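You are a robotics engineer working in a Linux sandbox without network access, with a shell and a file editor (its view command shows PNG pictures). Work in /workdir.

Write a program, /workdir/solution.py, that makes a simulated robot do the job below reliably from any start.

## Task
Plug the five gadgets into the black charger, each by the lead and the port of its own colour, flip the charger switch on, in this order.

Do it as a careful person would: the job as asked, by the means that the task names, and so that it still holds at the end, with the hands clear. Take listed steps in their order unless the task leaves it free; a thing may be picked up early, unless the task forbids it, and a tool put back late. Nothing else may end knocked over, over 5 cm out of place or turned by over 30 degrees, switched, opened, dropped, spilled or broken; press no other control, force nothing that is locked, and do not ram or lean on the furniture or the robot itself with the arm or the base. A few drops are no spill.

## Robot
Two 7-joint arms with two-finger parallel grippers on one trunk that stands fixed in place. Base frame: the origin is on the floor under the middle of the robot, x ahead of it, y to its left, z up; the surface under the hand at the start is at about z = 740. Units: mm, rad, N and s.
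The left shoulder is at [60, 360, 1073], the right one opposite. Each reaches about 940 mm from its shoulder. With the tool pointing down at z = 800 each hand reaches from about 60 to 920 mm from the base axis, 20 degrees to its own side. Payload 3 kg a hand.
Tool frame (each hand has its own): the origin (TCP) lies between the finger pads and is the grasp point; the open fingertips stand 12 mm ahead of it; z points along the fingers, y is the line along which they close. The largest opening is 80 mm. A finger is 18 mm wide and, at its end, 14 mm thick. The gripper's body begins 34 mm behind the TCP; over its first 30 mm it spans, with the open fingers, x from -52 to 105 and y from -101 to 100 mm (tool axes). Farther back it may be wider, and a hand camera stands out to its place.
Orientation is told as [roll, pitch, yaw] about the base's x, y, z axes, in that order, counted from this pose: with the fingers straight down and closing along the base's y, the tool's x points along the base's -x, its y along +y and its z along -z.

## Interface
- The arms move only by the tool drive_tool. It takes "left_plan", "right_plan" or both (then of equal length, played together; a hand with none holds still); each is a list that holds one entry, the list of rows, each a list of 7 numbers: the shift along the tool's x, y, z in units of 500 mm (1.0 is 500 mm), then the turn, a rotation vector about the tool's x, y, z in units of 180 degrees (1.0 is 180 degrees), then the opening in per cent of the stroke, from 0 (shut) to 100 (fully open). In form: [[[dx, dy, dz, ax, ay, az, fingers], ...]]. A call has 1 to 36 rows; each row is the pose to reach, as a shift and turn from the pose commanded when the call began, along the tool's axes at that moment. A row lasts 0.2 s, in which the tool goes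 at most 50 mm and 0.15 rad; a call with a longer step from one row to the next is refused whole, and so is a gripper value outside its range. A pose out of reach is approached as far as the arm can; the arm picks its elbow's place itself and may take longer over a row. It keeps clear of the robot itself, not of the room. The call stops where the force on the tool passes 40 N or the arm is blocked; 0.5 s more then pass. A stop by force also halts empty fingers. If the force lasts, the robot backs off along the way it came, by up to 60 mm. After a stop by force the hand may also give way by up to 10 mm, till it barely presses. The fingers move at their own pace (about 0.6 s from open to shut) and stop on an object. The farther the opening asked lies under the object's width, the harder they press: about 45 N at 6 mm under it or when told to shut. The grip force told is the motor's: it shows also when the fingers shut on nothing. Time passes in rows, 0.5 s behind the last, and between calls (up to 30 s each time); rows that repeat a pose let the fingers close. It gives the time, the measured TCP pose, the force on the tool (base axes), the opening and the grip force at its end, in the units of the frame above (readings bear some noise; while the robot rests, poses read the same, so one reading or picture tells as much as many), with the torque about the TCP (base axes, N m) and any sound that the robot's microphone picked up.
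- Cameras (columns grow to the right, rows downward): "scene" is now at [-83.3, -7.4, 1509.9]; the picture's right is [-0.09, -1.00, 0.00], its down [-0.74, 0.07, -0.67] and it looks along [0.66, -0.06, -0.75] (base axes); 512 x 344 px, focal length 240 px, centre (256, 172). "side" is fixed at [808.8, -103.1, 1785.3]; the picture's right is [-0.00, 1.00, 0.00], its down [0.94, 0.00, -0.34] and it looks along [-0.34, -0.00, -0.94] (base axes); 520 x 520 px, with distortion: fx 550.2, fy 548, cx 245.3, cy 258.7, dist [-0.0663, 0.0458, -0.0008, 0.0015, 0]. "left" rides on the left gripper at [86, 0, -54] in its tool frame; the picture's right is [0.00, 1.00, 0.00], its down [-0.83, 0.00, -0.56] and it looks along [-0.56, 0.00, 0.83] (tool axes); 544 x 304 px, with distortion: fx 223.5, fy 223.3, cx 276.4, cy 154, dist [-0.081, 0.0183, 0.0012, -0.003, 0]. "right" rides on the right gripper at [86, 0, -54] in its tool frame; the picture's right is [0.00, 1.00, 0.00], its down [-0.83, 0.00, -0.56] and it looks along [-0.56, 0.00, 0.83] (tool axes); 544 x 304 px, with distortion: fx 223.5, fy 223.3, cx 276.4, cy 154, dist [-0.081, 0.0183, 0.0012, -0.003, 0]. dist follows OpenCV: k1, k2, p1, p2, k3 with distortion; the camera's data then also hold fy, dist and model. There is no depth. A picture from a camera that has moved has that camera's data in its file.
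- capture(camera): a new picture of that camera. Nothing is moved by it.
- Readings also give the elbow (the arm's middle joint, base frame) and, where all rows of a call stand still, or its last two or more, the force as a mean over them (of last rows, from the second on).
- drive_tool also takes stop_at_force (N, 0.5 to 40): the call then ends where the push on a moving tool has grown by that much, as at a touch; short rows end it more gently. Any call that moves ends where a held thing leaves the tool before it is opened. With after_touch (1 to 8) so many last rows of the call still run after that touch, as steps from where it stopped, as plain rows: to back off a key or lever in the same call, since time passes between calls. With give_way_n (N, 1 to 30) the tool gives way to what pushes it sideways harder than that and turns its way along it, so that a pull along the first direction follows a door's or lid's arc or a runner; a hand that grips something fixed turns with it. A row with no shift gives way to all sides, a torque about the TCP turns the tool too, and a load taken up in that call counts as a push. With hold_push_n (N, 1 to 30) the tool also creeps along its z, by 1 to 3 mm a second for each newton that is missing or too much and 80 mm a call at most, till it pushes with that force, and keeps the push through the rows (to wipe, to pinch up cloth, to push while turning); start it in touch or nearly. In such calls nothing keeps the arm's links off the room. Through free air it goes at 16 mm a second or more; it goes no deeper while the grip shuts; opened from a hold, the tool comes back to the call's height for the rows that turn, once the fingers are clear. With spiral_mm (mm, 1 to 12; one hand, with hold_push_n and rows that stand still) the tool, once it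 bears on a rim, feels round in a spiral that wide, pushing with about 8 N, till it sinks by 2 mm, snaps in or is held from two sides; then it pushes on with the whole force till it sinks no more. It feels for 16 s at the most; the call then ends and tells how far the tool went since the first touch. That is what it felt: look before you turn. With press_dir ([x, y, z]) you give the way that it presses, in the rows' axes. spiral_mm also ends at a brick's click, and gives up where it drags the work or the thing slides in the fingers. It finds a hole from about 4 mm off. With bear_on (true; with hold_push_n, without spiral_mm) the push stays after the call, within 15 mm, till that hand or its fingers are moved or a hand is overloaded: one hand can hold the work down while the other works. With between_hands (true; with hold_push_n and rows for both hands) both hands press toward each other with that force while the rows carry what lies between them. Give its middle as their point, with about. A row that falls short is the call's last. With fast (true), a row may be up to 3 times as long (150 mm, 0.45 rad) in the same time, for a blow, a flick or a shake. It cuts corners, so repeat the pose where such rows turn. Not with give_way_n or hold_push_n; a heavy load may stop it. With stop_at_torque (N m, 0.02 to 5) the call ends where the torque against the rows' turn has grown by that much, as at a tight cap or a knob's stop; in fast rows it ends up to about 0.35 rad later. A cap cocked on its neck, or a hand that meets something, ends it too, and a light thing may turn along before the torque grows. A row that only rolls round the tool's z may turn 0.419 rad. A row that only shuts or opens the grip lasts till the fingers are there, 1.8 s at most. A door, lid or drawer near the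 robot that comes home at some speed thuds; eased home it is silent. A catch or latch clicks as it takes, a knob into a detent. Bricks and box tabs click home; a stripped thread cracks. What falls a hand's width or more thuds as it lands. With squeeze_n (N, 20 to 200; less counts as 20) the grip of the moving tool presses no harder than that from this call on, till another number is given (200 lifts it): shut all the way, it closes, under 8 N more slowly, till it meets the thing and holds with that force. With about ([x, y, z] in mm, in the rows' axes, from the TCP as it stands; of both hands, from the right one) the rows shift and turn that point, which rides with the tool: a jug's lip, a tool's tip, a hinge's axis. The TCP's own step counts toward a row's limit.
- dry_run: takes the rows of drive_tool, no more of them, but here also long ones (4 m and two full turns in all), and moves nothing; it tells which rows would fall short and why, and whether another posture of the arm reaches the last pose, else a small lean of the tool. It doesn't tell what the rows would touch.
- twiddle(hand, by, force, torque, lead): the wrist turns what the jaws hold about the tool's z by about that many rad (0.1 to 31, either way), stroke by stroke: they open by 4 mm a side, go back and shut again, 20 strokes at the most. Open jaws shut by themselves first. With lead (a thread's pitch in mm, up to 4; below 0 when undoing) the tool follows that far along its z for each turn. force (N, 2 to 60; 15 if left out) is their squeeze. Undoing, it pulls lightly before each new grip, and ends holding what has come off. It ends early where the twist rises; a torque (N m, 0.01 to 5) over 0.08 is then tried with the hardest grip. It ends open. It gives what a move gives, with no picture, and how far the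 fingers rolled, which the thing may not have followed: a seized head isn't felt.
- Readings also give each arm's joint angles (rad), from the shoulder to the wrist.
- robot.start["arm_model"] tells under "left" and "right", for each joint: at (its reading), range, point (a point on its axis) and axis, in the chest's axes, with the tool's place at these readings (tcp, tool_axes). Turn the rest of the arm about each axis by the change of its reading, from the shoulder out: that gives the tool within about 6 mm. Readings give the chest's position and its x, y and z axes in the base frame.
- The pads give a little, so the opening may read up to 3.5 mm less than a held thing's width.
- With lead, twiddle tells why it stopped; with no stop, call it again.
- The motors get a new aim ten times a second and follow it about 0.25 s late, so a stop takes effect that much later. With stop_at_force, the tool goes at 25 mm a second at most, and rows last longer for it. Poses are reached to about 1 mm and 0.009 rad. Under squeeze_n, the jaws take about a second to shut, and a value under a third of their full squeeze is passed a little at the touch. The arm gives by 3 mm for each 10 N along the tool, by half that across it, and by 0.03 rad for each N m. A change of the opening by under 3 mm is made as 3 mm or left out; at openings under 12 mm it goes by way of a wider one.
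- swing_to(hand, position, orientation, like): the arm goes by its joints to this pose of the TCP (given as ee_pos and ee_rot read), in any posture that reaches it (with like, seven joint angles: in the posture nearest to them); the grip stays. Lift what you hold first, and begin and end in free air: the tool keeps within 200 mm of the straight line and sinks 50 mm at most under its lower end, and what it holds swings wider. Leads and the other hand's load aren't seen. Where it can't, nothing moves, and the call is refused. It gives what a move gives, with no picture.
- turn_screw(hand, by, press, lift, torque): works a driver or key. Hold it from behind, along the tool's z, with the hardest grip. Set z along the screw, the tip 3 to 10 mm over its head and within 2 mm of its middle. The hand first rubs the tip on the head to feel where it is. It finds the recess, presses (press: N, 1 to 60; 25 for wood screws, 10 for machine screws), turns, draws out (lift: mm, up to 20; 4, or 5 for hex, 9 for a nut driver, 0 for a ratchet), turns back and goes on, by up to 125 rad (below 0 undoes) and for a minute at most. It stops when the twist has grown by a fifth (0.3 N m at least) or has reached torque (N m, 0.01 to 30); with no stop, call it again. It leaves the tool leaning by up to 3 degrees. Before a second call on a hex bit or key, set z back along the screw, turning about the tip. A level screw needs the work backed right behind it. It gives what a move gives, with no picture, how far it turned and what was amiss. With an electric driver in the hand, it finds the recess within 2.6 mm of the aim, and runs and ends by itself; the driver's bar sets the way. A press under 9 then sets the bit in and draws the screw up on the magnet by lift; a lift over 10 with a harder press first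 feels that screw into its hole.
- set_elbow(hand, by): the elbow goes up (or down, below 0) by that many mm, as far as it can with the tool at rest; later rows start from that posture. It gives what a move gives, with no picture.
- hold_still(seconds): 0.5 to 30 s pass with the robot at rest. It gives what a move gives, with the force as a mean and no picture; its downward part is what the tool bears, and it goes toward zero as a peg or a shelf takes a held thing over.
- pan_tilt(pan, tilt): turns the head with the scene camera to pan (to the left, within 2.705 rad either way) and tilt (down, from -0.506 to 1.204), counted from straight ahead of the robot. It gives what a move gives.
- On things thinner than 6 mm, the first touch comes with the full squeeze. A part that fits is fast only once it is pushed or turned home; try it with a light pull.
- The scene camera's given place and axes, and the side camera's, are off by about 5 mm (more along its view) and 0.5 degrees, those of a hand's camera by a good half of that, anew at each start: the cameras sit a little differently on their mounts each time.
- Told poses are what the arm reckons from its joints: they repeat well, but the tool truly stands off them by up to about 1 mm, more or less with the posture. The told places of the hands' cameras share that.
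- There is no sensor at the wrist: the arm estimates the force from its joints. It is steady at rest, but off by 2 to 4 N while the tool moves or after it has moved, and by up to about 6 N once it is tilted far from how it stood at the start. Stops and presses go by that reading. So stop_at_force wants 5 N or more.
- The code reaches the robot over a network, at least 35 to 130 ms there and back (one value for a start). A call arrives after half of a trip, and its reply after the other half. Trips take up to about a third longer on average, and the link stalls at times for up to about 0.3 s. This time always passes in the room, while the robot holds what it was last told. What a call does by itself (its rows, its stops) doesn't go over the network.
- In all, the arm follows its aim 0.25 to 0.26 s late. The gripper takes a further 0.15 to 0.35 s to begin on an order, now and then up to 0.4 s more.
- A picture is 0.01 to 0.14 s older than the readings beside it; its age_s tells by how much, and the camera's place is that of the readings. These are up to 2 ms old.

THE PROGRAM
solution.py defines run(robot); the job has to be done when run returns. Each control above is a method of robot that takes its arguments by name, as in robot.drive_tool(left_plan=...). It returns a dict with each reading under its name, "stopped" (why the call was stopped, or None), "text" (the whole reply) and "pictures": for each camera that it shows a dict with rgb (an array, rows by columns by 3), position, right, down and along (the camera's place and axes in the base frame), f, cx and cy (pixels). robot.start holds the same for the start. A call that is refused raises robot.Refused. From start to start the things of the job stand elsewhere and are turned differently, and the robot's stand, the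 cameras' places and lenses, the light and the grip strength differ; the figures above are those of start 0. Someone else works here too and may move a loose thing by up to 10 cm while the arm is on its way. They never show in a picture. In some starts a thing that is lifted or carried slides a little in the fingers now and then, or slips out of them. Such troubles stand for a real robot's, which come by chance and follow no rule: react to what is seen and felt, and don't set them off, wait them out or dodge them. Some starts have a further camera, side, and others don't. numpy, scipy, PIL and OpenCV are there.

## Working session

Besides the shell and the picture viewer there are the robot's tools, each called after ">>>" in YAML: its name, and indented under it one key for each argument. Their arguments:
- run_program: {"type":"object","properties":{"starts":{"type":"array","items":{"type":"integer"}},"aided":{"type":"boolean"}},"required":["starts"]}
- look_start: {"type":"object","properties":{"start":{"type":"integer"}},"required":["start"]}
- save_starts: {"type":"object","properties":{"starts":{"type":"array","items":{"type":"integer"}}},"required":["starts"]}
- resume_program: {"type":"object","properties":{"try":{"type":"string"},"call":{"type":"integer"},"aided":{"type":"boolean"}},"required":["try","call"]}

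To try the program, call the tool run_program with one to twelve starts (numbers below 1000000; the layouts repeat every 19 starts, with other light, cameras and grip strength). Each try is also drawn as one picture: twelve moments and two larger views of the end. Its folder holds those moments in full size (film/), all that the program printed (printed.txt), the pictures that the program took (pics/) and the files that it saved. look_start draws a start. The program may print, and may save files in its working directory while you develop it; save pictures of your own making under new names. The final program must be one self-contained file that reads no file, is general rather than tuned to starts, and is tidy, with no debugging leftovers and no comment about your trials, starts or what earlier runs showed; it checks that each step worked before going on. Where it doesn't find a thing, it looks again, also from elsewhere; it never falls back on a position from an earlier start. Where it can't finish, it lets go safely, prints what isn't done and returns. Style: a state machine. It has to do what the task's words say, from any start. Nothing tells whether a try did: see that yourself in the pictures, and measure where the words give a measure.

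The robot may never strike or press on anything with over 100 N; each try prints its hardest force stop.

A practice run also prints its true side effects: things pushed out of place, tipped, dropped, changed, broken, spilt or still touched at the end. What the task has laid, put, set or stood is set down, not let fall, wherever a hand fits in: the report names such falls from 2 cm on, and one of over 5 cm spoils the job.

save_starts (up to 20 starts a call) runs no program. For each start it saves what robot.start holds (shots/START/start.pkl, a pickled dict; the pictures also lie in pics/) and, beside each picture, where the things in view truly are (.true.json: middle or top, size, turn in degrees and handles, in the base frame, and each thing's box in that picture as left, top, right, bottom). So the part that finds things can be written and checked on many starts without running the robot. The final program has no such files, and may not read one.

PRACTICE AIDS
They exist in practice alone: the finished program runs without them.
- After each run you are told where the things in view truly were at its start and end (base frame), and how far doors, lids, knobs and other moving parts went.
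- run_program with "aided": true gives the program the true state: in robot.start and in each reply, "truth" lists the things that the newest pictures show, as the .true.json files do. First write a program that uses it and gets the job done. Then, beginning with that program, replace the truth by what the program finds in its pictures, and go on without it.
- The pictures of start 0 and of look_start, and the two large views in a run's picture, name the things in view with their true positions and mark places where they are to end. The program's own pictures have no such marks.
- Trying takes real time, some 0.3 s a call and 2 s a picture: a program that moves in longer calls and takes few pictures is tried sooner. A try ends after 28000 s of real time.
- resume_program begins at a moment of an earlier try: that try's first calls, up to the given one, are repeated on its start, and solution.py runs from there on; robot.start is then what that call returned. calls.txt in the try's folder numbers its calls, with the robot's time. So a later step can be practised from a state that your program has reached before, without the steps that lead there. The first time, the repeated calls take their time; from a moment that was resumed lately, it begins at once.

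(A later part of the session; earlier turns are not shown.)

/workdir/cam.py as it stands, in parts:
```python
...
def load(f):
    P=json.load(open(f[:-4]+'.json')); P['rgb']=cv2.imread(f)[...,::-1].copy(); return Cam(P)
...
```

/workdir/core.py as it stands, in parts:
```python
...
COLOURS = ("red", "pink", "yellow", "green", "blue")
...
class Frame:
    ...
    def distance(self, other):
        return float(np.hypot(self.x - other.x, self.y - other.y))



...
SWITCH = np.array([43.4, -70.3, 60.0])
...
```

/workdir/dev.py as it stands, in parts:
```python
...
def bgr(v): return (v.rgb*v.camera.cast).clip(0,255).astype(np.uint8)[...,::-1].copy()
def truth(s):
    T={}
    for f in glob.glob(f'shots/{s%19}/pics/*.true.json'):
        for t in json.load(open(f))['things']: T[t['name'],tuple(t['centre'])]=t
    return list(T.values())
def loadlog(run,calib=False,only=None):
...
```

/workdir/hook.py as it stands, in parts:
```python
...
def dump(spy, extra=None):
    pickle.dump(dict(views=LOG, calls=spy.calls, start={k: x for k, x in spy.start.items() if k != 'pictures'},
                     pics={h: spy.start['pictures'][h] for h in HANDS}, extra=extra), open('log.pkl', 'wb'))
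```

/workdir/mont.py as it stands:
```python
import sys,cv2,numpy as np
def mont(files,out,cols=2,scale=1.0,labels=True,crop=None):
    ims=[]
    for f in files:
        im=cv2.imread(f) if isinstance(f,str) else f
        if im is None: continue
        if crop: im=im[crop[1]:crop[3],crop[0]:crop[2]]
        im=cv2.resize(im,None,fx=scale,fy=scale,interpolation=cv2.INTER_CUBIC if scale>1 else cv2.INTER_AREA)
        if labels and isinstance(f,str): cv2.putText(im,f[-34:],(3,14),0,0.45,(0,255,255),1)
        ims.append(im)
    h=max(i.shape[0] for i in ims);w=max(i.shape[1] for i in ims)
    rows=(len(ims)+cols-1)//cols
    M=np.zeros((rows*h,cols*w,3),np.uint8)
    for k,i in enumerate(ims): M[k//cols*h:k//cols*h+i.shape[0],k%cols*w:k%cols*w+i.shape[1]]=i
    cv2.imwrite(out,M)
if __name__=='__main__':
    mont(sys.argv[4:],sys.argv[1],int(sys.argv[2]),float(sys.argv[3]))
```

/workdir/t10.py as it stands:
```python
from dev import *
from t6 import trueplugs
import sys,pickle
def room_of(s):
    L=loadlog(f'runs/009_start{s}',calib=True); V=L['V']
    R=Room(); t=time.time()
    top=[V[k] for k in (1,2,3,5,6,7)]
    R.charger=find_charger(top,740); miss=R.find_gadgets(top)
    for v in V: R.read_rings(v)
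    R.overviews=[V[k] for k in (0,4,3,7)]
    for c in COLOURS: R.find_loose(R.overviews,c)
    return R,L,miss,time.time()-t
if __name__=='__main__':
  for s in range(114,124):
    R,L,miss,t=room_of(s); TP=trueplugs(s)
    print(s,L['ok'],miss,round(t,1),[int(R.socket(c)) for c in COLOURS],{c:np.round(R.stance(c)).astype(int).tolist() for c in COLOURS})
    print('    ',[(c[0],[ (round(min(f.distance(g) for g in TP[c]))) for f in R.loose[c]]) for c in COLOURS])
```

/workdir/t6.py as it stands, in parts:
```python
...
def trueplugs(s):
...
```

View /workdir/v/a.png

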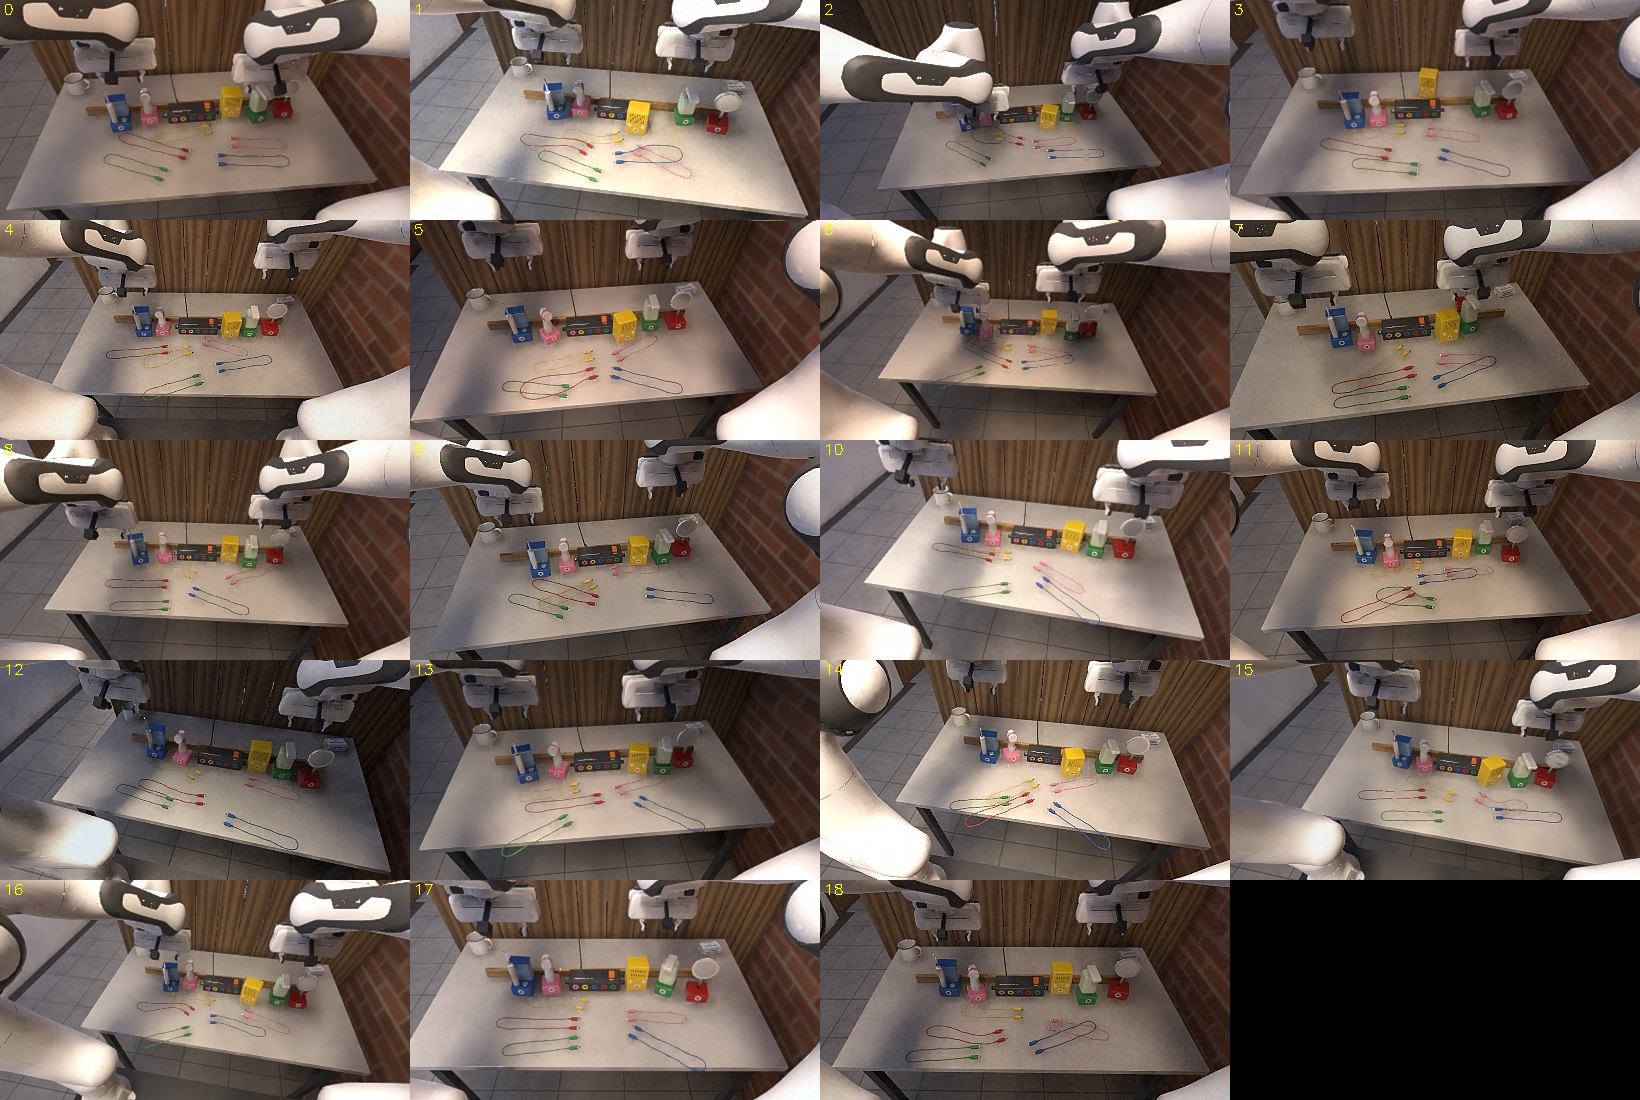

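```bash
cd /workdir; python - <<'E'
from dev import *
L=loadlog('runs/009_start118',calib=True)
mont([bgr(v) for v in L['V']],'v/b.png',3,0.9)
E
```

```text
(no output)
```

View /workdir/v/b.png

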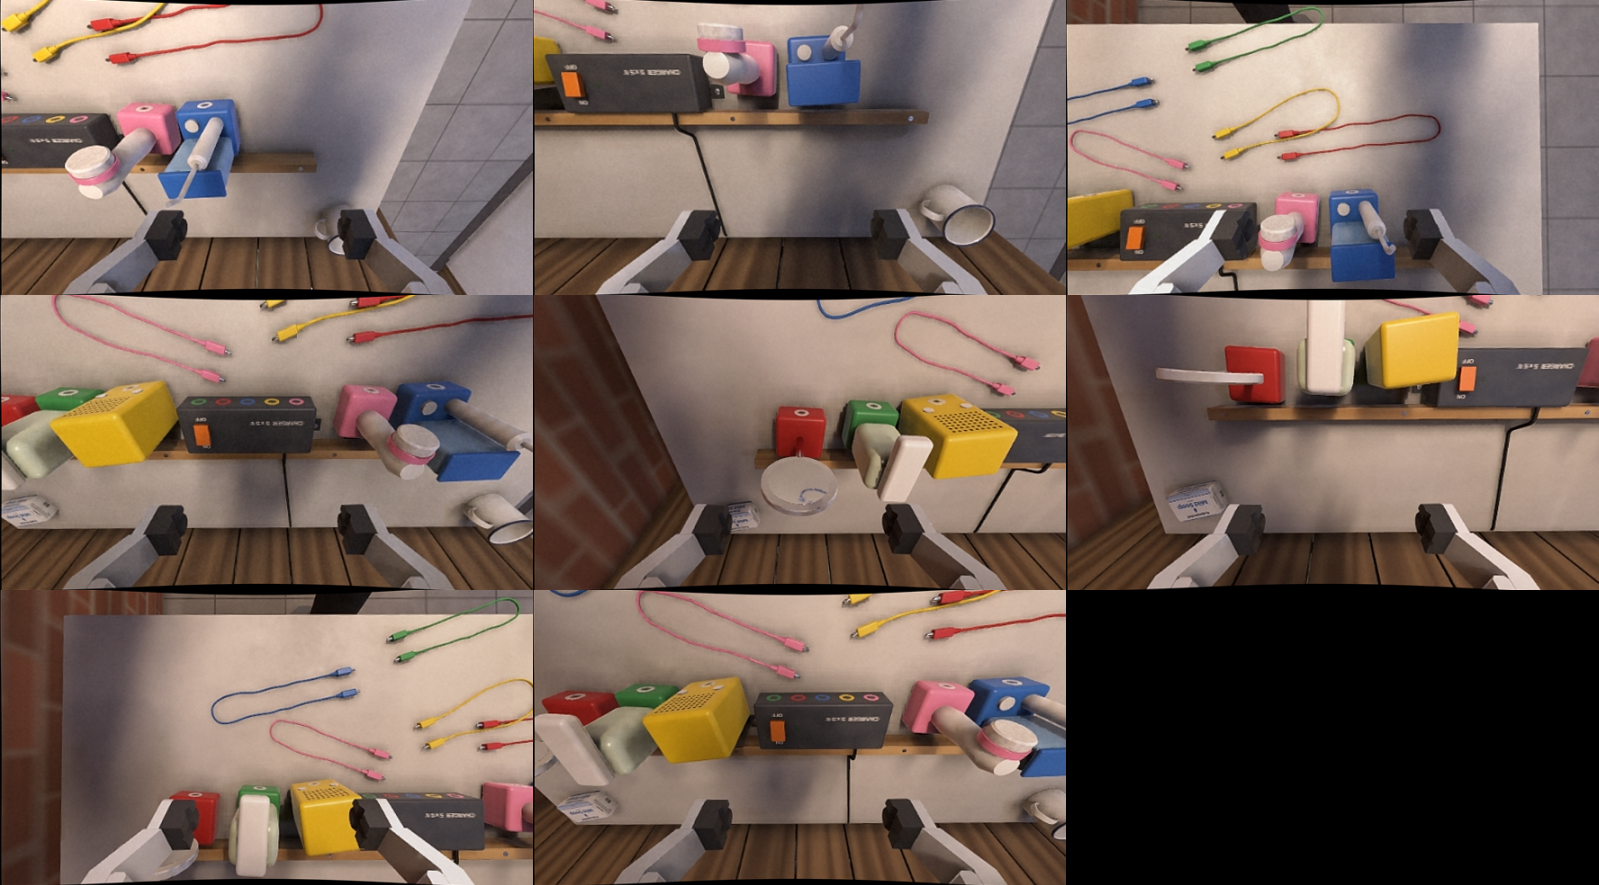

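```bash
cd /workdir; sed -i 's/R.overviews=\[V\[k\] for k in (0,4,3,7)\]/R.overviews=[V[k] for k in (2,6)]/' t10.py; cat >> t10.py <<'E'
E
python - <<'E'
from t10 import *
rooms={}
for s in range(114,124):
    R,L,miss,t=room_of(s); TP=trueplugs(s)
    print(s,round(t,1),[(c[0],[ (round(min(f.distance(g) for g in TP[c]))) for f in R.loose[c]]) for c in COLOURS])
    rooms[s]=dict(charger=astuple(R.charger),gadgets={c:astuple(f) for c,f in R.gadgets.items()},rings=R.ring_colours,loose={c:[astuple(f) for f in TP[c]] for c in COLOURS})
pickle.dump(rooms,open('rooms.pkl','wb'))
E
python - <<'E'
import pickle
S=pickle.load(open('/workdir/shots/0/start.pkl','rb'))
print(S.keys()); print(S['arm_model'])
E
```

```text
114 3.8 [('r', [1, 2]), ('p', [1, 1]), ('y', [1, 1]), ('g', [1, 1]), ('b', [1, 1])]
115 3.2 [('r', [1, 7]), ('p', [4, 1]), ('y', [1, 2]), ('g', [8, 1]), ('b', [1, 1])]
116 3.4 [('r', [4, 4]), ('p', [1, 10]), ('y', [4, 4]), ('g', [1, 1]), ('b', [2, 2])]
117 2.9 [('r', [1, 7]), ('p', [3, 2]), ('y', [0, 7]), ('g', [0, 1]), ('b', [2, 2])]
118 3.2 [('r', [3, 4]), ('p', [2, 2]), ('y', [3, 3]), ('g', [2, 2]), ('b', [2, 3])]
119 3.2 [('r', [2, 2]), ('p', [2, 2]), ('y', [2, 2]), ('g', [1, 6]), ('b', [3, 3])]
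120 2.9 [('r', [3, 3]), ('p', [5, 4]), ('y', [2, 1]), ('g', [4, 1]), ('b', [1, 2])]
121 3.2 [('r', [1, 1]), ('p', [2, 2]), ('y', [1]), ('g', [1, 1]), ('b', [2, 2])]
122 3.5 [('r', [2, 2]), ('p', [7, 4]), ('y', [3, 4]), ('g', [7, 1]), ('b', [1, 1])]
123 3.2 [('r', [3, 3]), ('p', [0, 1]), ('y', [5, 4]), ('g', [2, 3]), ('b', [2, 1])]
dict_keys(['stopped', 'text', 't', 'left_ee_pos', 'left_ee_rot', 'left_contact_force', 'left_moment', 'left_grip_width', 'left_grasp_force', 'left_joint angles', 'left_elbow', 'right_ee_pos', 'right_ee_rot', 'right_contact_force', 'right_moment', 'right_grip_width', 'right_grasp_force', 'right_joint angles', 'right_elbow', 'chest position', 'chest axes', 'head pan, tilt', 'pictures', 'arm_model'])
{'left': {'at': [0.32969, -0.21153, 0.10908, 2.20906, 0.02496, 1.14354, 0.42534], 'range': [[-2.86234, 2.86234], [-1.72788, 1.72788], [-2.86234, 2.86234], [0.10472, 3.03687], [-2.86234, 2.86234], [-0.57596, 3.12414], [-3.64774, 2.07694]], 'point': [[60.0, 360.0, 0.0], [60.0, 360.0, 0.0], [-2.8, 381.5, 309.0], [70.2, 347.0, 326.2], [418.7, 186.7, 241.9], [418.7, 186.7, 241.9], [498.8, 150.3, 134.8]], 'axis': [[0.0, 0.0, -1.0], [0.3237, 0.9461, 0.0], [0.1987, -0.068, -0.9777], [0.4225, 0.9061, 0.0228], [-0.8286, 0.3759, 0.4149], [0.4132, 0.9107, 0.0001], [0.0004, -0.0003, 1.0]], 'slides': [False, False, False, False, False, False, False], 'tcp': [498.7, 150.4, 34.8], 'tool_axes': [[-1.0, 0.0006, 0.0004], [0.0006, 1.0, 0.0003], [-0.0004, 0.0003, -1.0]]}, 'right': {'at': [0.13579, -0.37001, 0.11519, 2.46632, 0.04852, 1.04441, 0.21886], 'range': [[-2.86234, 2.86234], [-1.72788, 1.72788], [-2.86234, 2.86234], [0.10472, 3.03687], [-2.86234, 2.86234], [-0.57596, 3.12414], [-3.64774, 2.07694]], 'point': [[60.0, -360.0, 0.0], [60.0, -360.0, 0.0], [-53.2, -375.5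, 294.6], [21.2, -355.7, 324.3], [384.7, -270.8, 202.3], [384.7, -270.8, 202.3], [470.5, -251.7, 95.2]], 'axis': [[0.0, 0.0, 1.0], [-0.1353, 0.9908, 0.0], [-0.3583, -0.0489, 0.9323], [-0.2406, 0.9697, -0.0416], [0.8436, 0.1877, -0.5031], [-0.217, 0.9762, 0.0003], [-0.001, 0.0001, -1.0]], 'slides': [False, False, False, False, False, False, False], 'tcp': [470.4, -251.6, -4.8], 'tool_axes': [[-1.0, 0.0, 0.001], [0.0, 1.0, 0.0001], [-0.001, 0.0001, -1.0]]}}
```

```bash
cd /workdir; python - <<'E'
import pickle,numpy as np
from dev import *
for s in range(19):
    S=pickle.load(open(f'shots/{s}/start.pkl','rb')); T=truth(s)
    sw=np.array([t for t in T if 'switch' in t['name']][0]['centre'])-SWITCH
    print(s,S['left_ee_pos'],S['right_ee_pos'],np.round(S['left_ee_rot'],1),'|',sw[:2].round(),[(t['name'][0],*np.round(np.array(t['centre'])-sw)[:2].astype(int).tolist()) for t in sorted(T,key=lambda t:t['name']) if 'plug' in t['name'] and t['centre'][0]-sw[0]>-110])
E
grep -n "dry_run" -r runs/*/calls.txt | head -3; cat runs/005_start1/printed.txt | cut -c1-250 | head -30
```

```text
0 [498.5, 150.5, 1107.9] [470.4, -251.6, 1068.1] [0. 0. 0.] | [664. -50.] [('y', -73, -59), ('y', -32, -56)]
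1 [560.1, 269.2, 1092.6] [561.9, -144.9, 1100.8] [-0.  0. -0.] | [664.  50.] [('y', -83, 14)]
2 [404.8, 68.4, 1078.2] [506.2, -331.3, 1093.2] [0. 0. 0.] | [ 714. -100.] [('y', -76, 106)]
3 [590.2, 273.0, 1145.0] [597.3, -226.6, 1070.8] [0. 0. 0.] | [664.   0.] [('p', -102, -48), ('p', -61, -57), ('y', -85, 76), ('y', -43, 75)]
4 [548.2, 257.6, 1051.1] [571.1, -293.1, 1117.0] [ 0. -0.  0.] | [614.   0.] [('p', -74, -43), ('p', -34, -57), ('r', -87, 167), ('y', -93, 60)]
5 [574.0, 209.2, 1151.8] [607.3, -233.5, 1108.1] [0. 0. 0.] | [664.   0.] [('y', -103, 17)]
6 [560.7, 247.2, 1052.4] [528.6, -122.9, 1132.1] [0. 0. 0.] | [764.  50.] [('p', -90, -81), ('y', -87, 46)]
7 [499.5, 188.2, 1139.5] [548.5, -233.2, 1087.0] [0. 0. 0.] | [764. -50.] [('y', -94, 13), ('y', -62, 39)]
8 [473.1, 316.4, 1110.9] [598.2, -242.8, 1085.5] [0. 0. 0.] | [764.  50.] [('y', -82, 15)]
9 [643.0, 196.5, 1061.0] [590.7, -300.1, 1152.3] [0. 0. 0.] | [ 714. -100.] [('p', -71, -60), ('p', -29, -56), ('y', -99, 69)]
10 [509.1, 392.3, 1159.2] [524.8, -174.0, 1126.9] [0. 0. 0.] | [764. 100.] [('p', -103, -63), ('r', -89, 170), ('y', -108, 101), ('y', -66, 107)]
11 [626.6, 173.7, 1090.8] [536.0, -326.9, 1101.4] [-0.  0.  0.] | [714. -50.] [('p', -82, -98), ('y', -71, 44), ('y', -31, 33)]
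12 [495.1, 407.1, 1109.0] [612.4, -178.2, 1057.3] [0. 0. 0.] | [664. 100.] [('p', -78, -152), ('p', -37, -159), ('y', -92, 107), ('y', -58, 82)]
13 [644.4, 226.1, 1111.3] [543.7, -210.3, 1142.5] [0. 0. 0.] | [764. -50.] [('p', -107, -80), ('y', -80, 108)]
14 [638.6, 276.5, 1139.1] [602.0, -176.7, 1150.5] [0. 0. 0.] | [714.   0.] []
15 [462.9, 241.7, 1155.8] [557.5, -248.7, 1052.9] [0. 0. 0.] | [614.   0.] []
16 [504.9, 238.4, 1066.1] [494.9, -226.8, 1113.4] [0. 0. 0.] | [664.   0.] [('p', -104, -148), ('y', -94, 65), ('y', -58, 44)]
17 [510.8, 268.5, 1123.4] [650.7, -166.0, 1051.1] [0. 0. 0.] | [664.  50.] [('p', -109, -144), ('y', -94, 55), ('y', -55, 40)]
18 [632.5, 221.2, 1053.3] [614.8, -266.9, 1089.0] [0. 0. 0.] | [664.   0.] [('y', -77, 7)]
runs/006_start0/calls.txt:19:19 20.5 s dry_run
runs/006_start0/calls.txt:20:20 20.6 s dry_run
runs/006_start0/calls.txt:21:21 20.6 s dry_run
t=1.6 left n=5 at [ 449.1  400.  1049.8] err [-0.9 -0.  -0.2] aerr [-0.004 -0.002 -0.002] F [1.7, -1.1, -0.6] M [0.18, 0.2, -0.05] w 80.0 gf 0.1 stop None pics [] wall 1.0
t=4.5 right n=12 at [618.8 -20.  930.2] err [-0.2  0.   0.2] aerr [-0.003  0.002  0.002] F [1.7, -0.2, -0.6] M [-0.12, 0.38, -0.26] w 80.0 gf 0.0 stop None pics [] wall 1.7
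cap right 1 0.5
t=5.9 right n=4 at [619.1 -19.9 852.1] err [0.1 0.1 0.1] aerr [-0.002  0.    -0.002] F [1.3, 0.8, 2.0] M [-0.02, 0.51, -0.05] w 80.0 gf 0.1 stop None pics [] wall 1.0
t=7.9 right n=5 at [619.2 -20.3 852.8] err [ 0.2 -0.3  0.8] aerr [-0.002  0.    -0.004] F [3.3, -1.7, 3.9] M [0.1, 0.46, -0.14] w 70.7 gf 34.2 stop None pics [] wall 2.0
cap right 2 0.4
[3.2, -1.6, 3.9]
t=10.4 right n=2 at [618.6 -19.8 899.5] err [-0.4  0.2 -0.5] aerr [-0.004  0.002 -0.004] F [2.3, 0.8, -5.4] M [-0.15, 0.5, -0.21] w 70.7 gf 33.7 stop None pics [] wall 1.0
[2.0, 0.8, -5.4]
t=13.1 right n=3 at [ 618.8 -124.4  899.7] err [-0.2  0.6 -0.3] aerr [-0.     0.005  0.003] F [1.5, 1.2, -4.0] M [-0.12, 0.47, -0.26] w 70.7 gf 34.0 stop None pics [] wall 1.4
t=14.2 right n=2 at [ 694.7 -124.3  879.9] err [-0.3  0.7 -0.1] aerr [ 0.    -0.002  0.001] F [0.7, 0.8, -4.0] M [-0.11, 0.28, -0.29] w 70.7 gf 34.1 stop None pics [] wall 1.2
cap side 3 0.5
t=16.3 right n=1 at [ 695.4 -125.3  853.7] err [ 0.4 -0.3  8.7] aerr [-0.011 -0.002 -0.004] F [2.3, 2.0, -3.3] M [-0.38, 0.61, -0.41] w 70.7 gf 33.6 stop stopped in row 1 (right hand): the force on the tool changed by as much as was asked; the comman
t=18.3 right n=4 at [ 695.2 -125.3  853.7] err [-0.2  0.   0. ] aerr [-0.001  0.     0.   ] F [1.8, 0.2, -0.1] M [-0.23, 0.42, -0.28] w 80.0 gf 0.0 stop None pics [] wall 1.9
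t=19.5 right n=3 at [ 694.6 -125.9  949.3] err [-0.4 -0.9 -0.7] aerr [ 0.008  0.002 -0.   ] F [0.6, -0.3, 0.6] M [0.38, 0.3, -0.09] w 80.0 gf 0.1 stop None pics [] wall 1.0
t=22.6 right n=13 at [ 560.1 -126.2  950. ] err [ 0.1 -1.2  0. ] aerr [0.011 0.    0.002] F [1.8, 1.0, 0.0] M [0.05, 0.54, -0.38] w 80.0 gf 0.0 stop None pics [] wall 2.2
t=24.5 right n=4 at [ 599.7 -124.7  799.5] err [-0.3  0.3 -0.5] aerr [0.011 0.005 0.005] F [0.2, 1.8, -0.7] M [-0.19, 0.41, -0.31] w 0.0 gf 21.6 stop None pics [] wall 1.4
cap right 4 0.6
t=25.3 right n=1 at [ 619.1 -123.2  774.6] err [-0.9  1.8 -0.4] aerr [0.01  0.007 0.005] F [2.6, 1.8, 0.2] M [-0.31, 0.38, -0.33] w 0.0 gf 21.6 stop None pics [] wall 0.6
t=27.5 right n=3 at [ 651.1 -124.4  775. ] err [-68.9   0.6   0. ] aerr [ 0.011 -0.002  0.005] F [0.0, 1.5, 2.5] M [-0.16, 0.36, -0.35] w 0.0 gf 21.9 stop stopped in row 2 (right hand): the force on the tool changed by as much as was asked; the comma
cap right 5 0.4
t=28.5 right n=2 at [ 600.5 -125.1  799.9] err [ 0.5 -0.1 -0.1] aerr [-0.     0.004 -0.   ] F [1.6, 1.0, 0.2] M [-0.06, 0.48, -0.43] w 0.0 gf 22.4 stop None pics [] wall 0.8
t=29.9 right n=4 at [601.1 -19.8 859.8] err [ 1.1  0.2 -0.2] aerr [ 0.002  0.002 -0.   ] F [2.0, 0.5, -1.3] M [0.01, 0.51, -0.36] w 79.7 gf 0.1 stop None pics [] wall 0.9
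cap right 6 0.4
t=31.4 right n=2 at [660.4 -20.  859.3] err [ 0.4  0.  -0.7] aerr [ 0.    -0.     0.002] F [1.1, 1.9, -1.4] M [-0.35, 0.49, -0.16] w 0.0 gf 26.1 stop None pics [] wall 1.0
cap right 7 0.4
t=32.6 right n=2 at [705.6 -20.4 833.7] err [-13.4  -0.4   8.7] aerr [-0.002  0.003 -0.002] F [1.0, 0.8, -0.4] M [-0.13, 0.3, -0.1] w 8.7 gf 0.0 stop stopped in row 2 (right hand): the force on the tool passed its limit at 40 N (the readings are from
t=33.8 right n=3 at [720.2 -18.3 833.6] err [ 1.2  1.7 17.6] aerr [-0.047 -0.01  -0.016] F [-6.7, 0.0, 27.2] M [-2.13, 0.6, -0.73] w 0.0 gf 0.1 stop None pics [] wall 1.0
['t: 33.8', 'stops so far: 1, the hardest at 40 N'] ['stopped', 'text', 't', 'chest position', 'chest axes', 'head pan, tilt', 'stops so far', 'pictures']
t=34.8 right n=2 at [693.6 -22.  832.5] err [ 33.6  -2.  -27.5] aerr [-0.018 -0.003  0.002] F [1.4, 0.5, 0.4] M [-0.09, 0.46, -0.11] w 0.0 gf 0.1 stop stopped in row 2 (right hand): the force on the tool passed its limit at 40 N (the readings are fro
```

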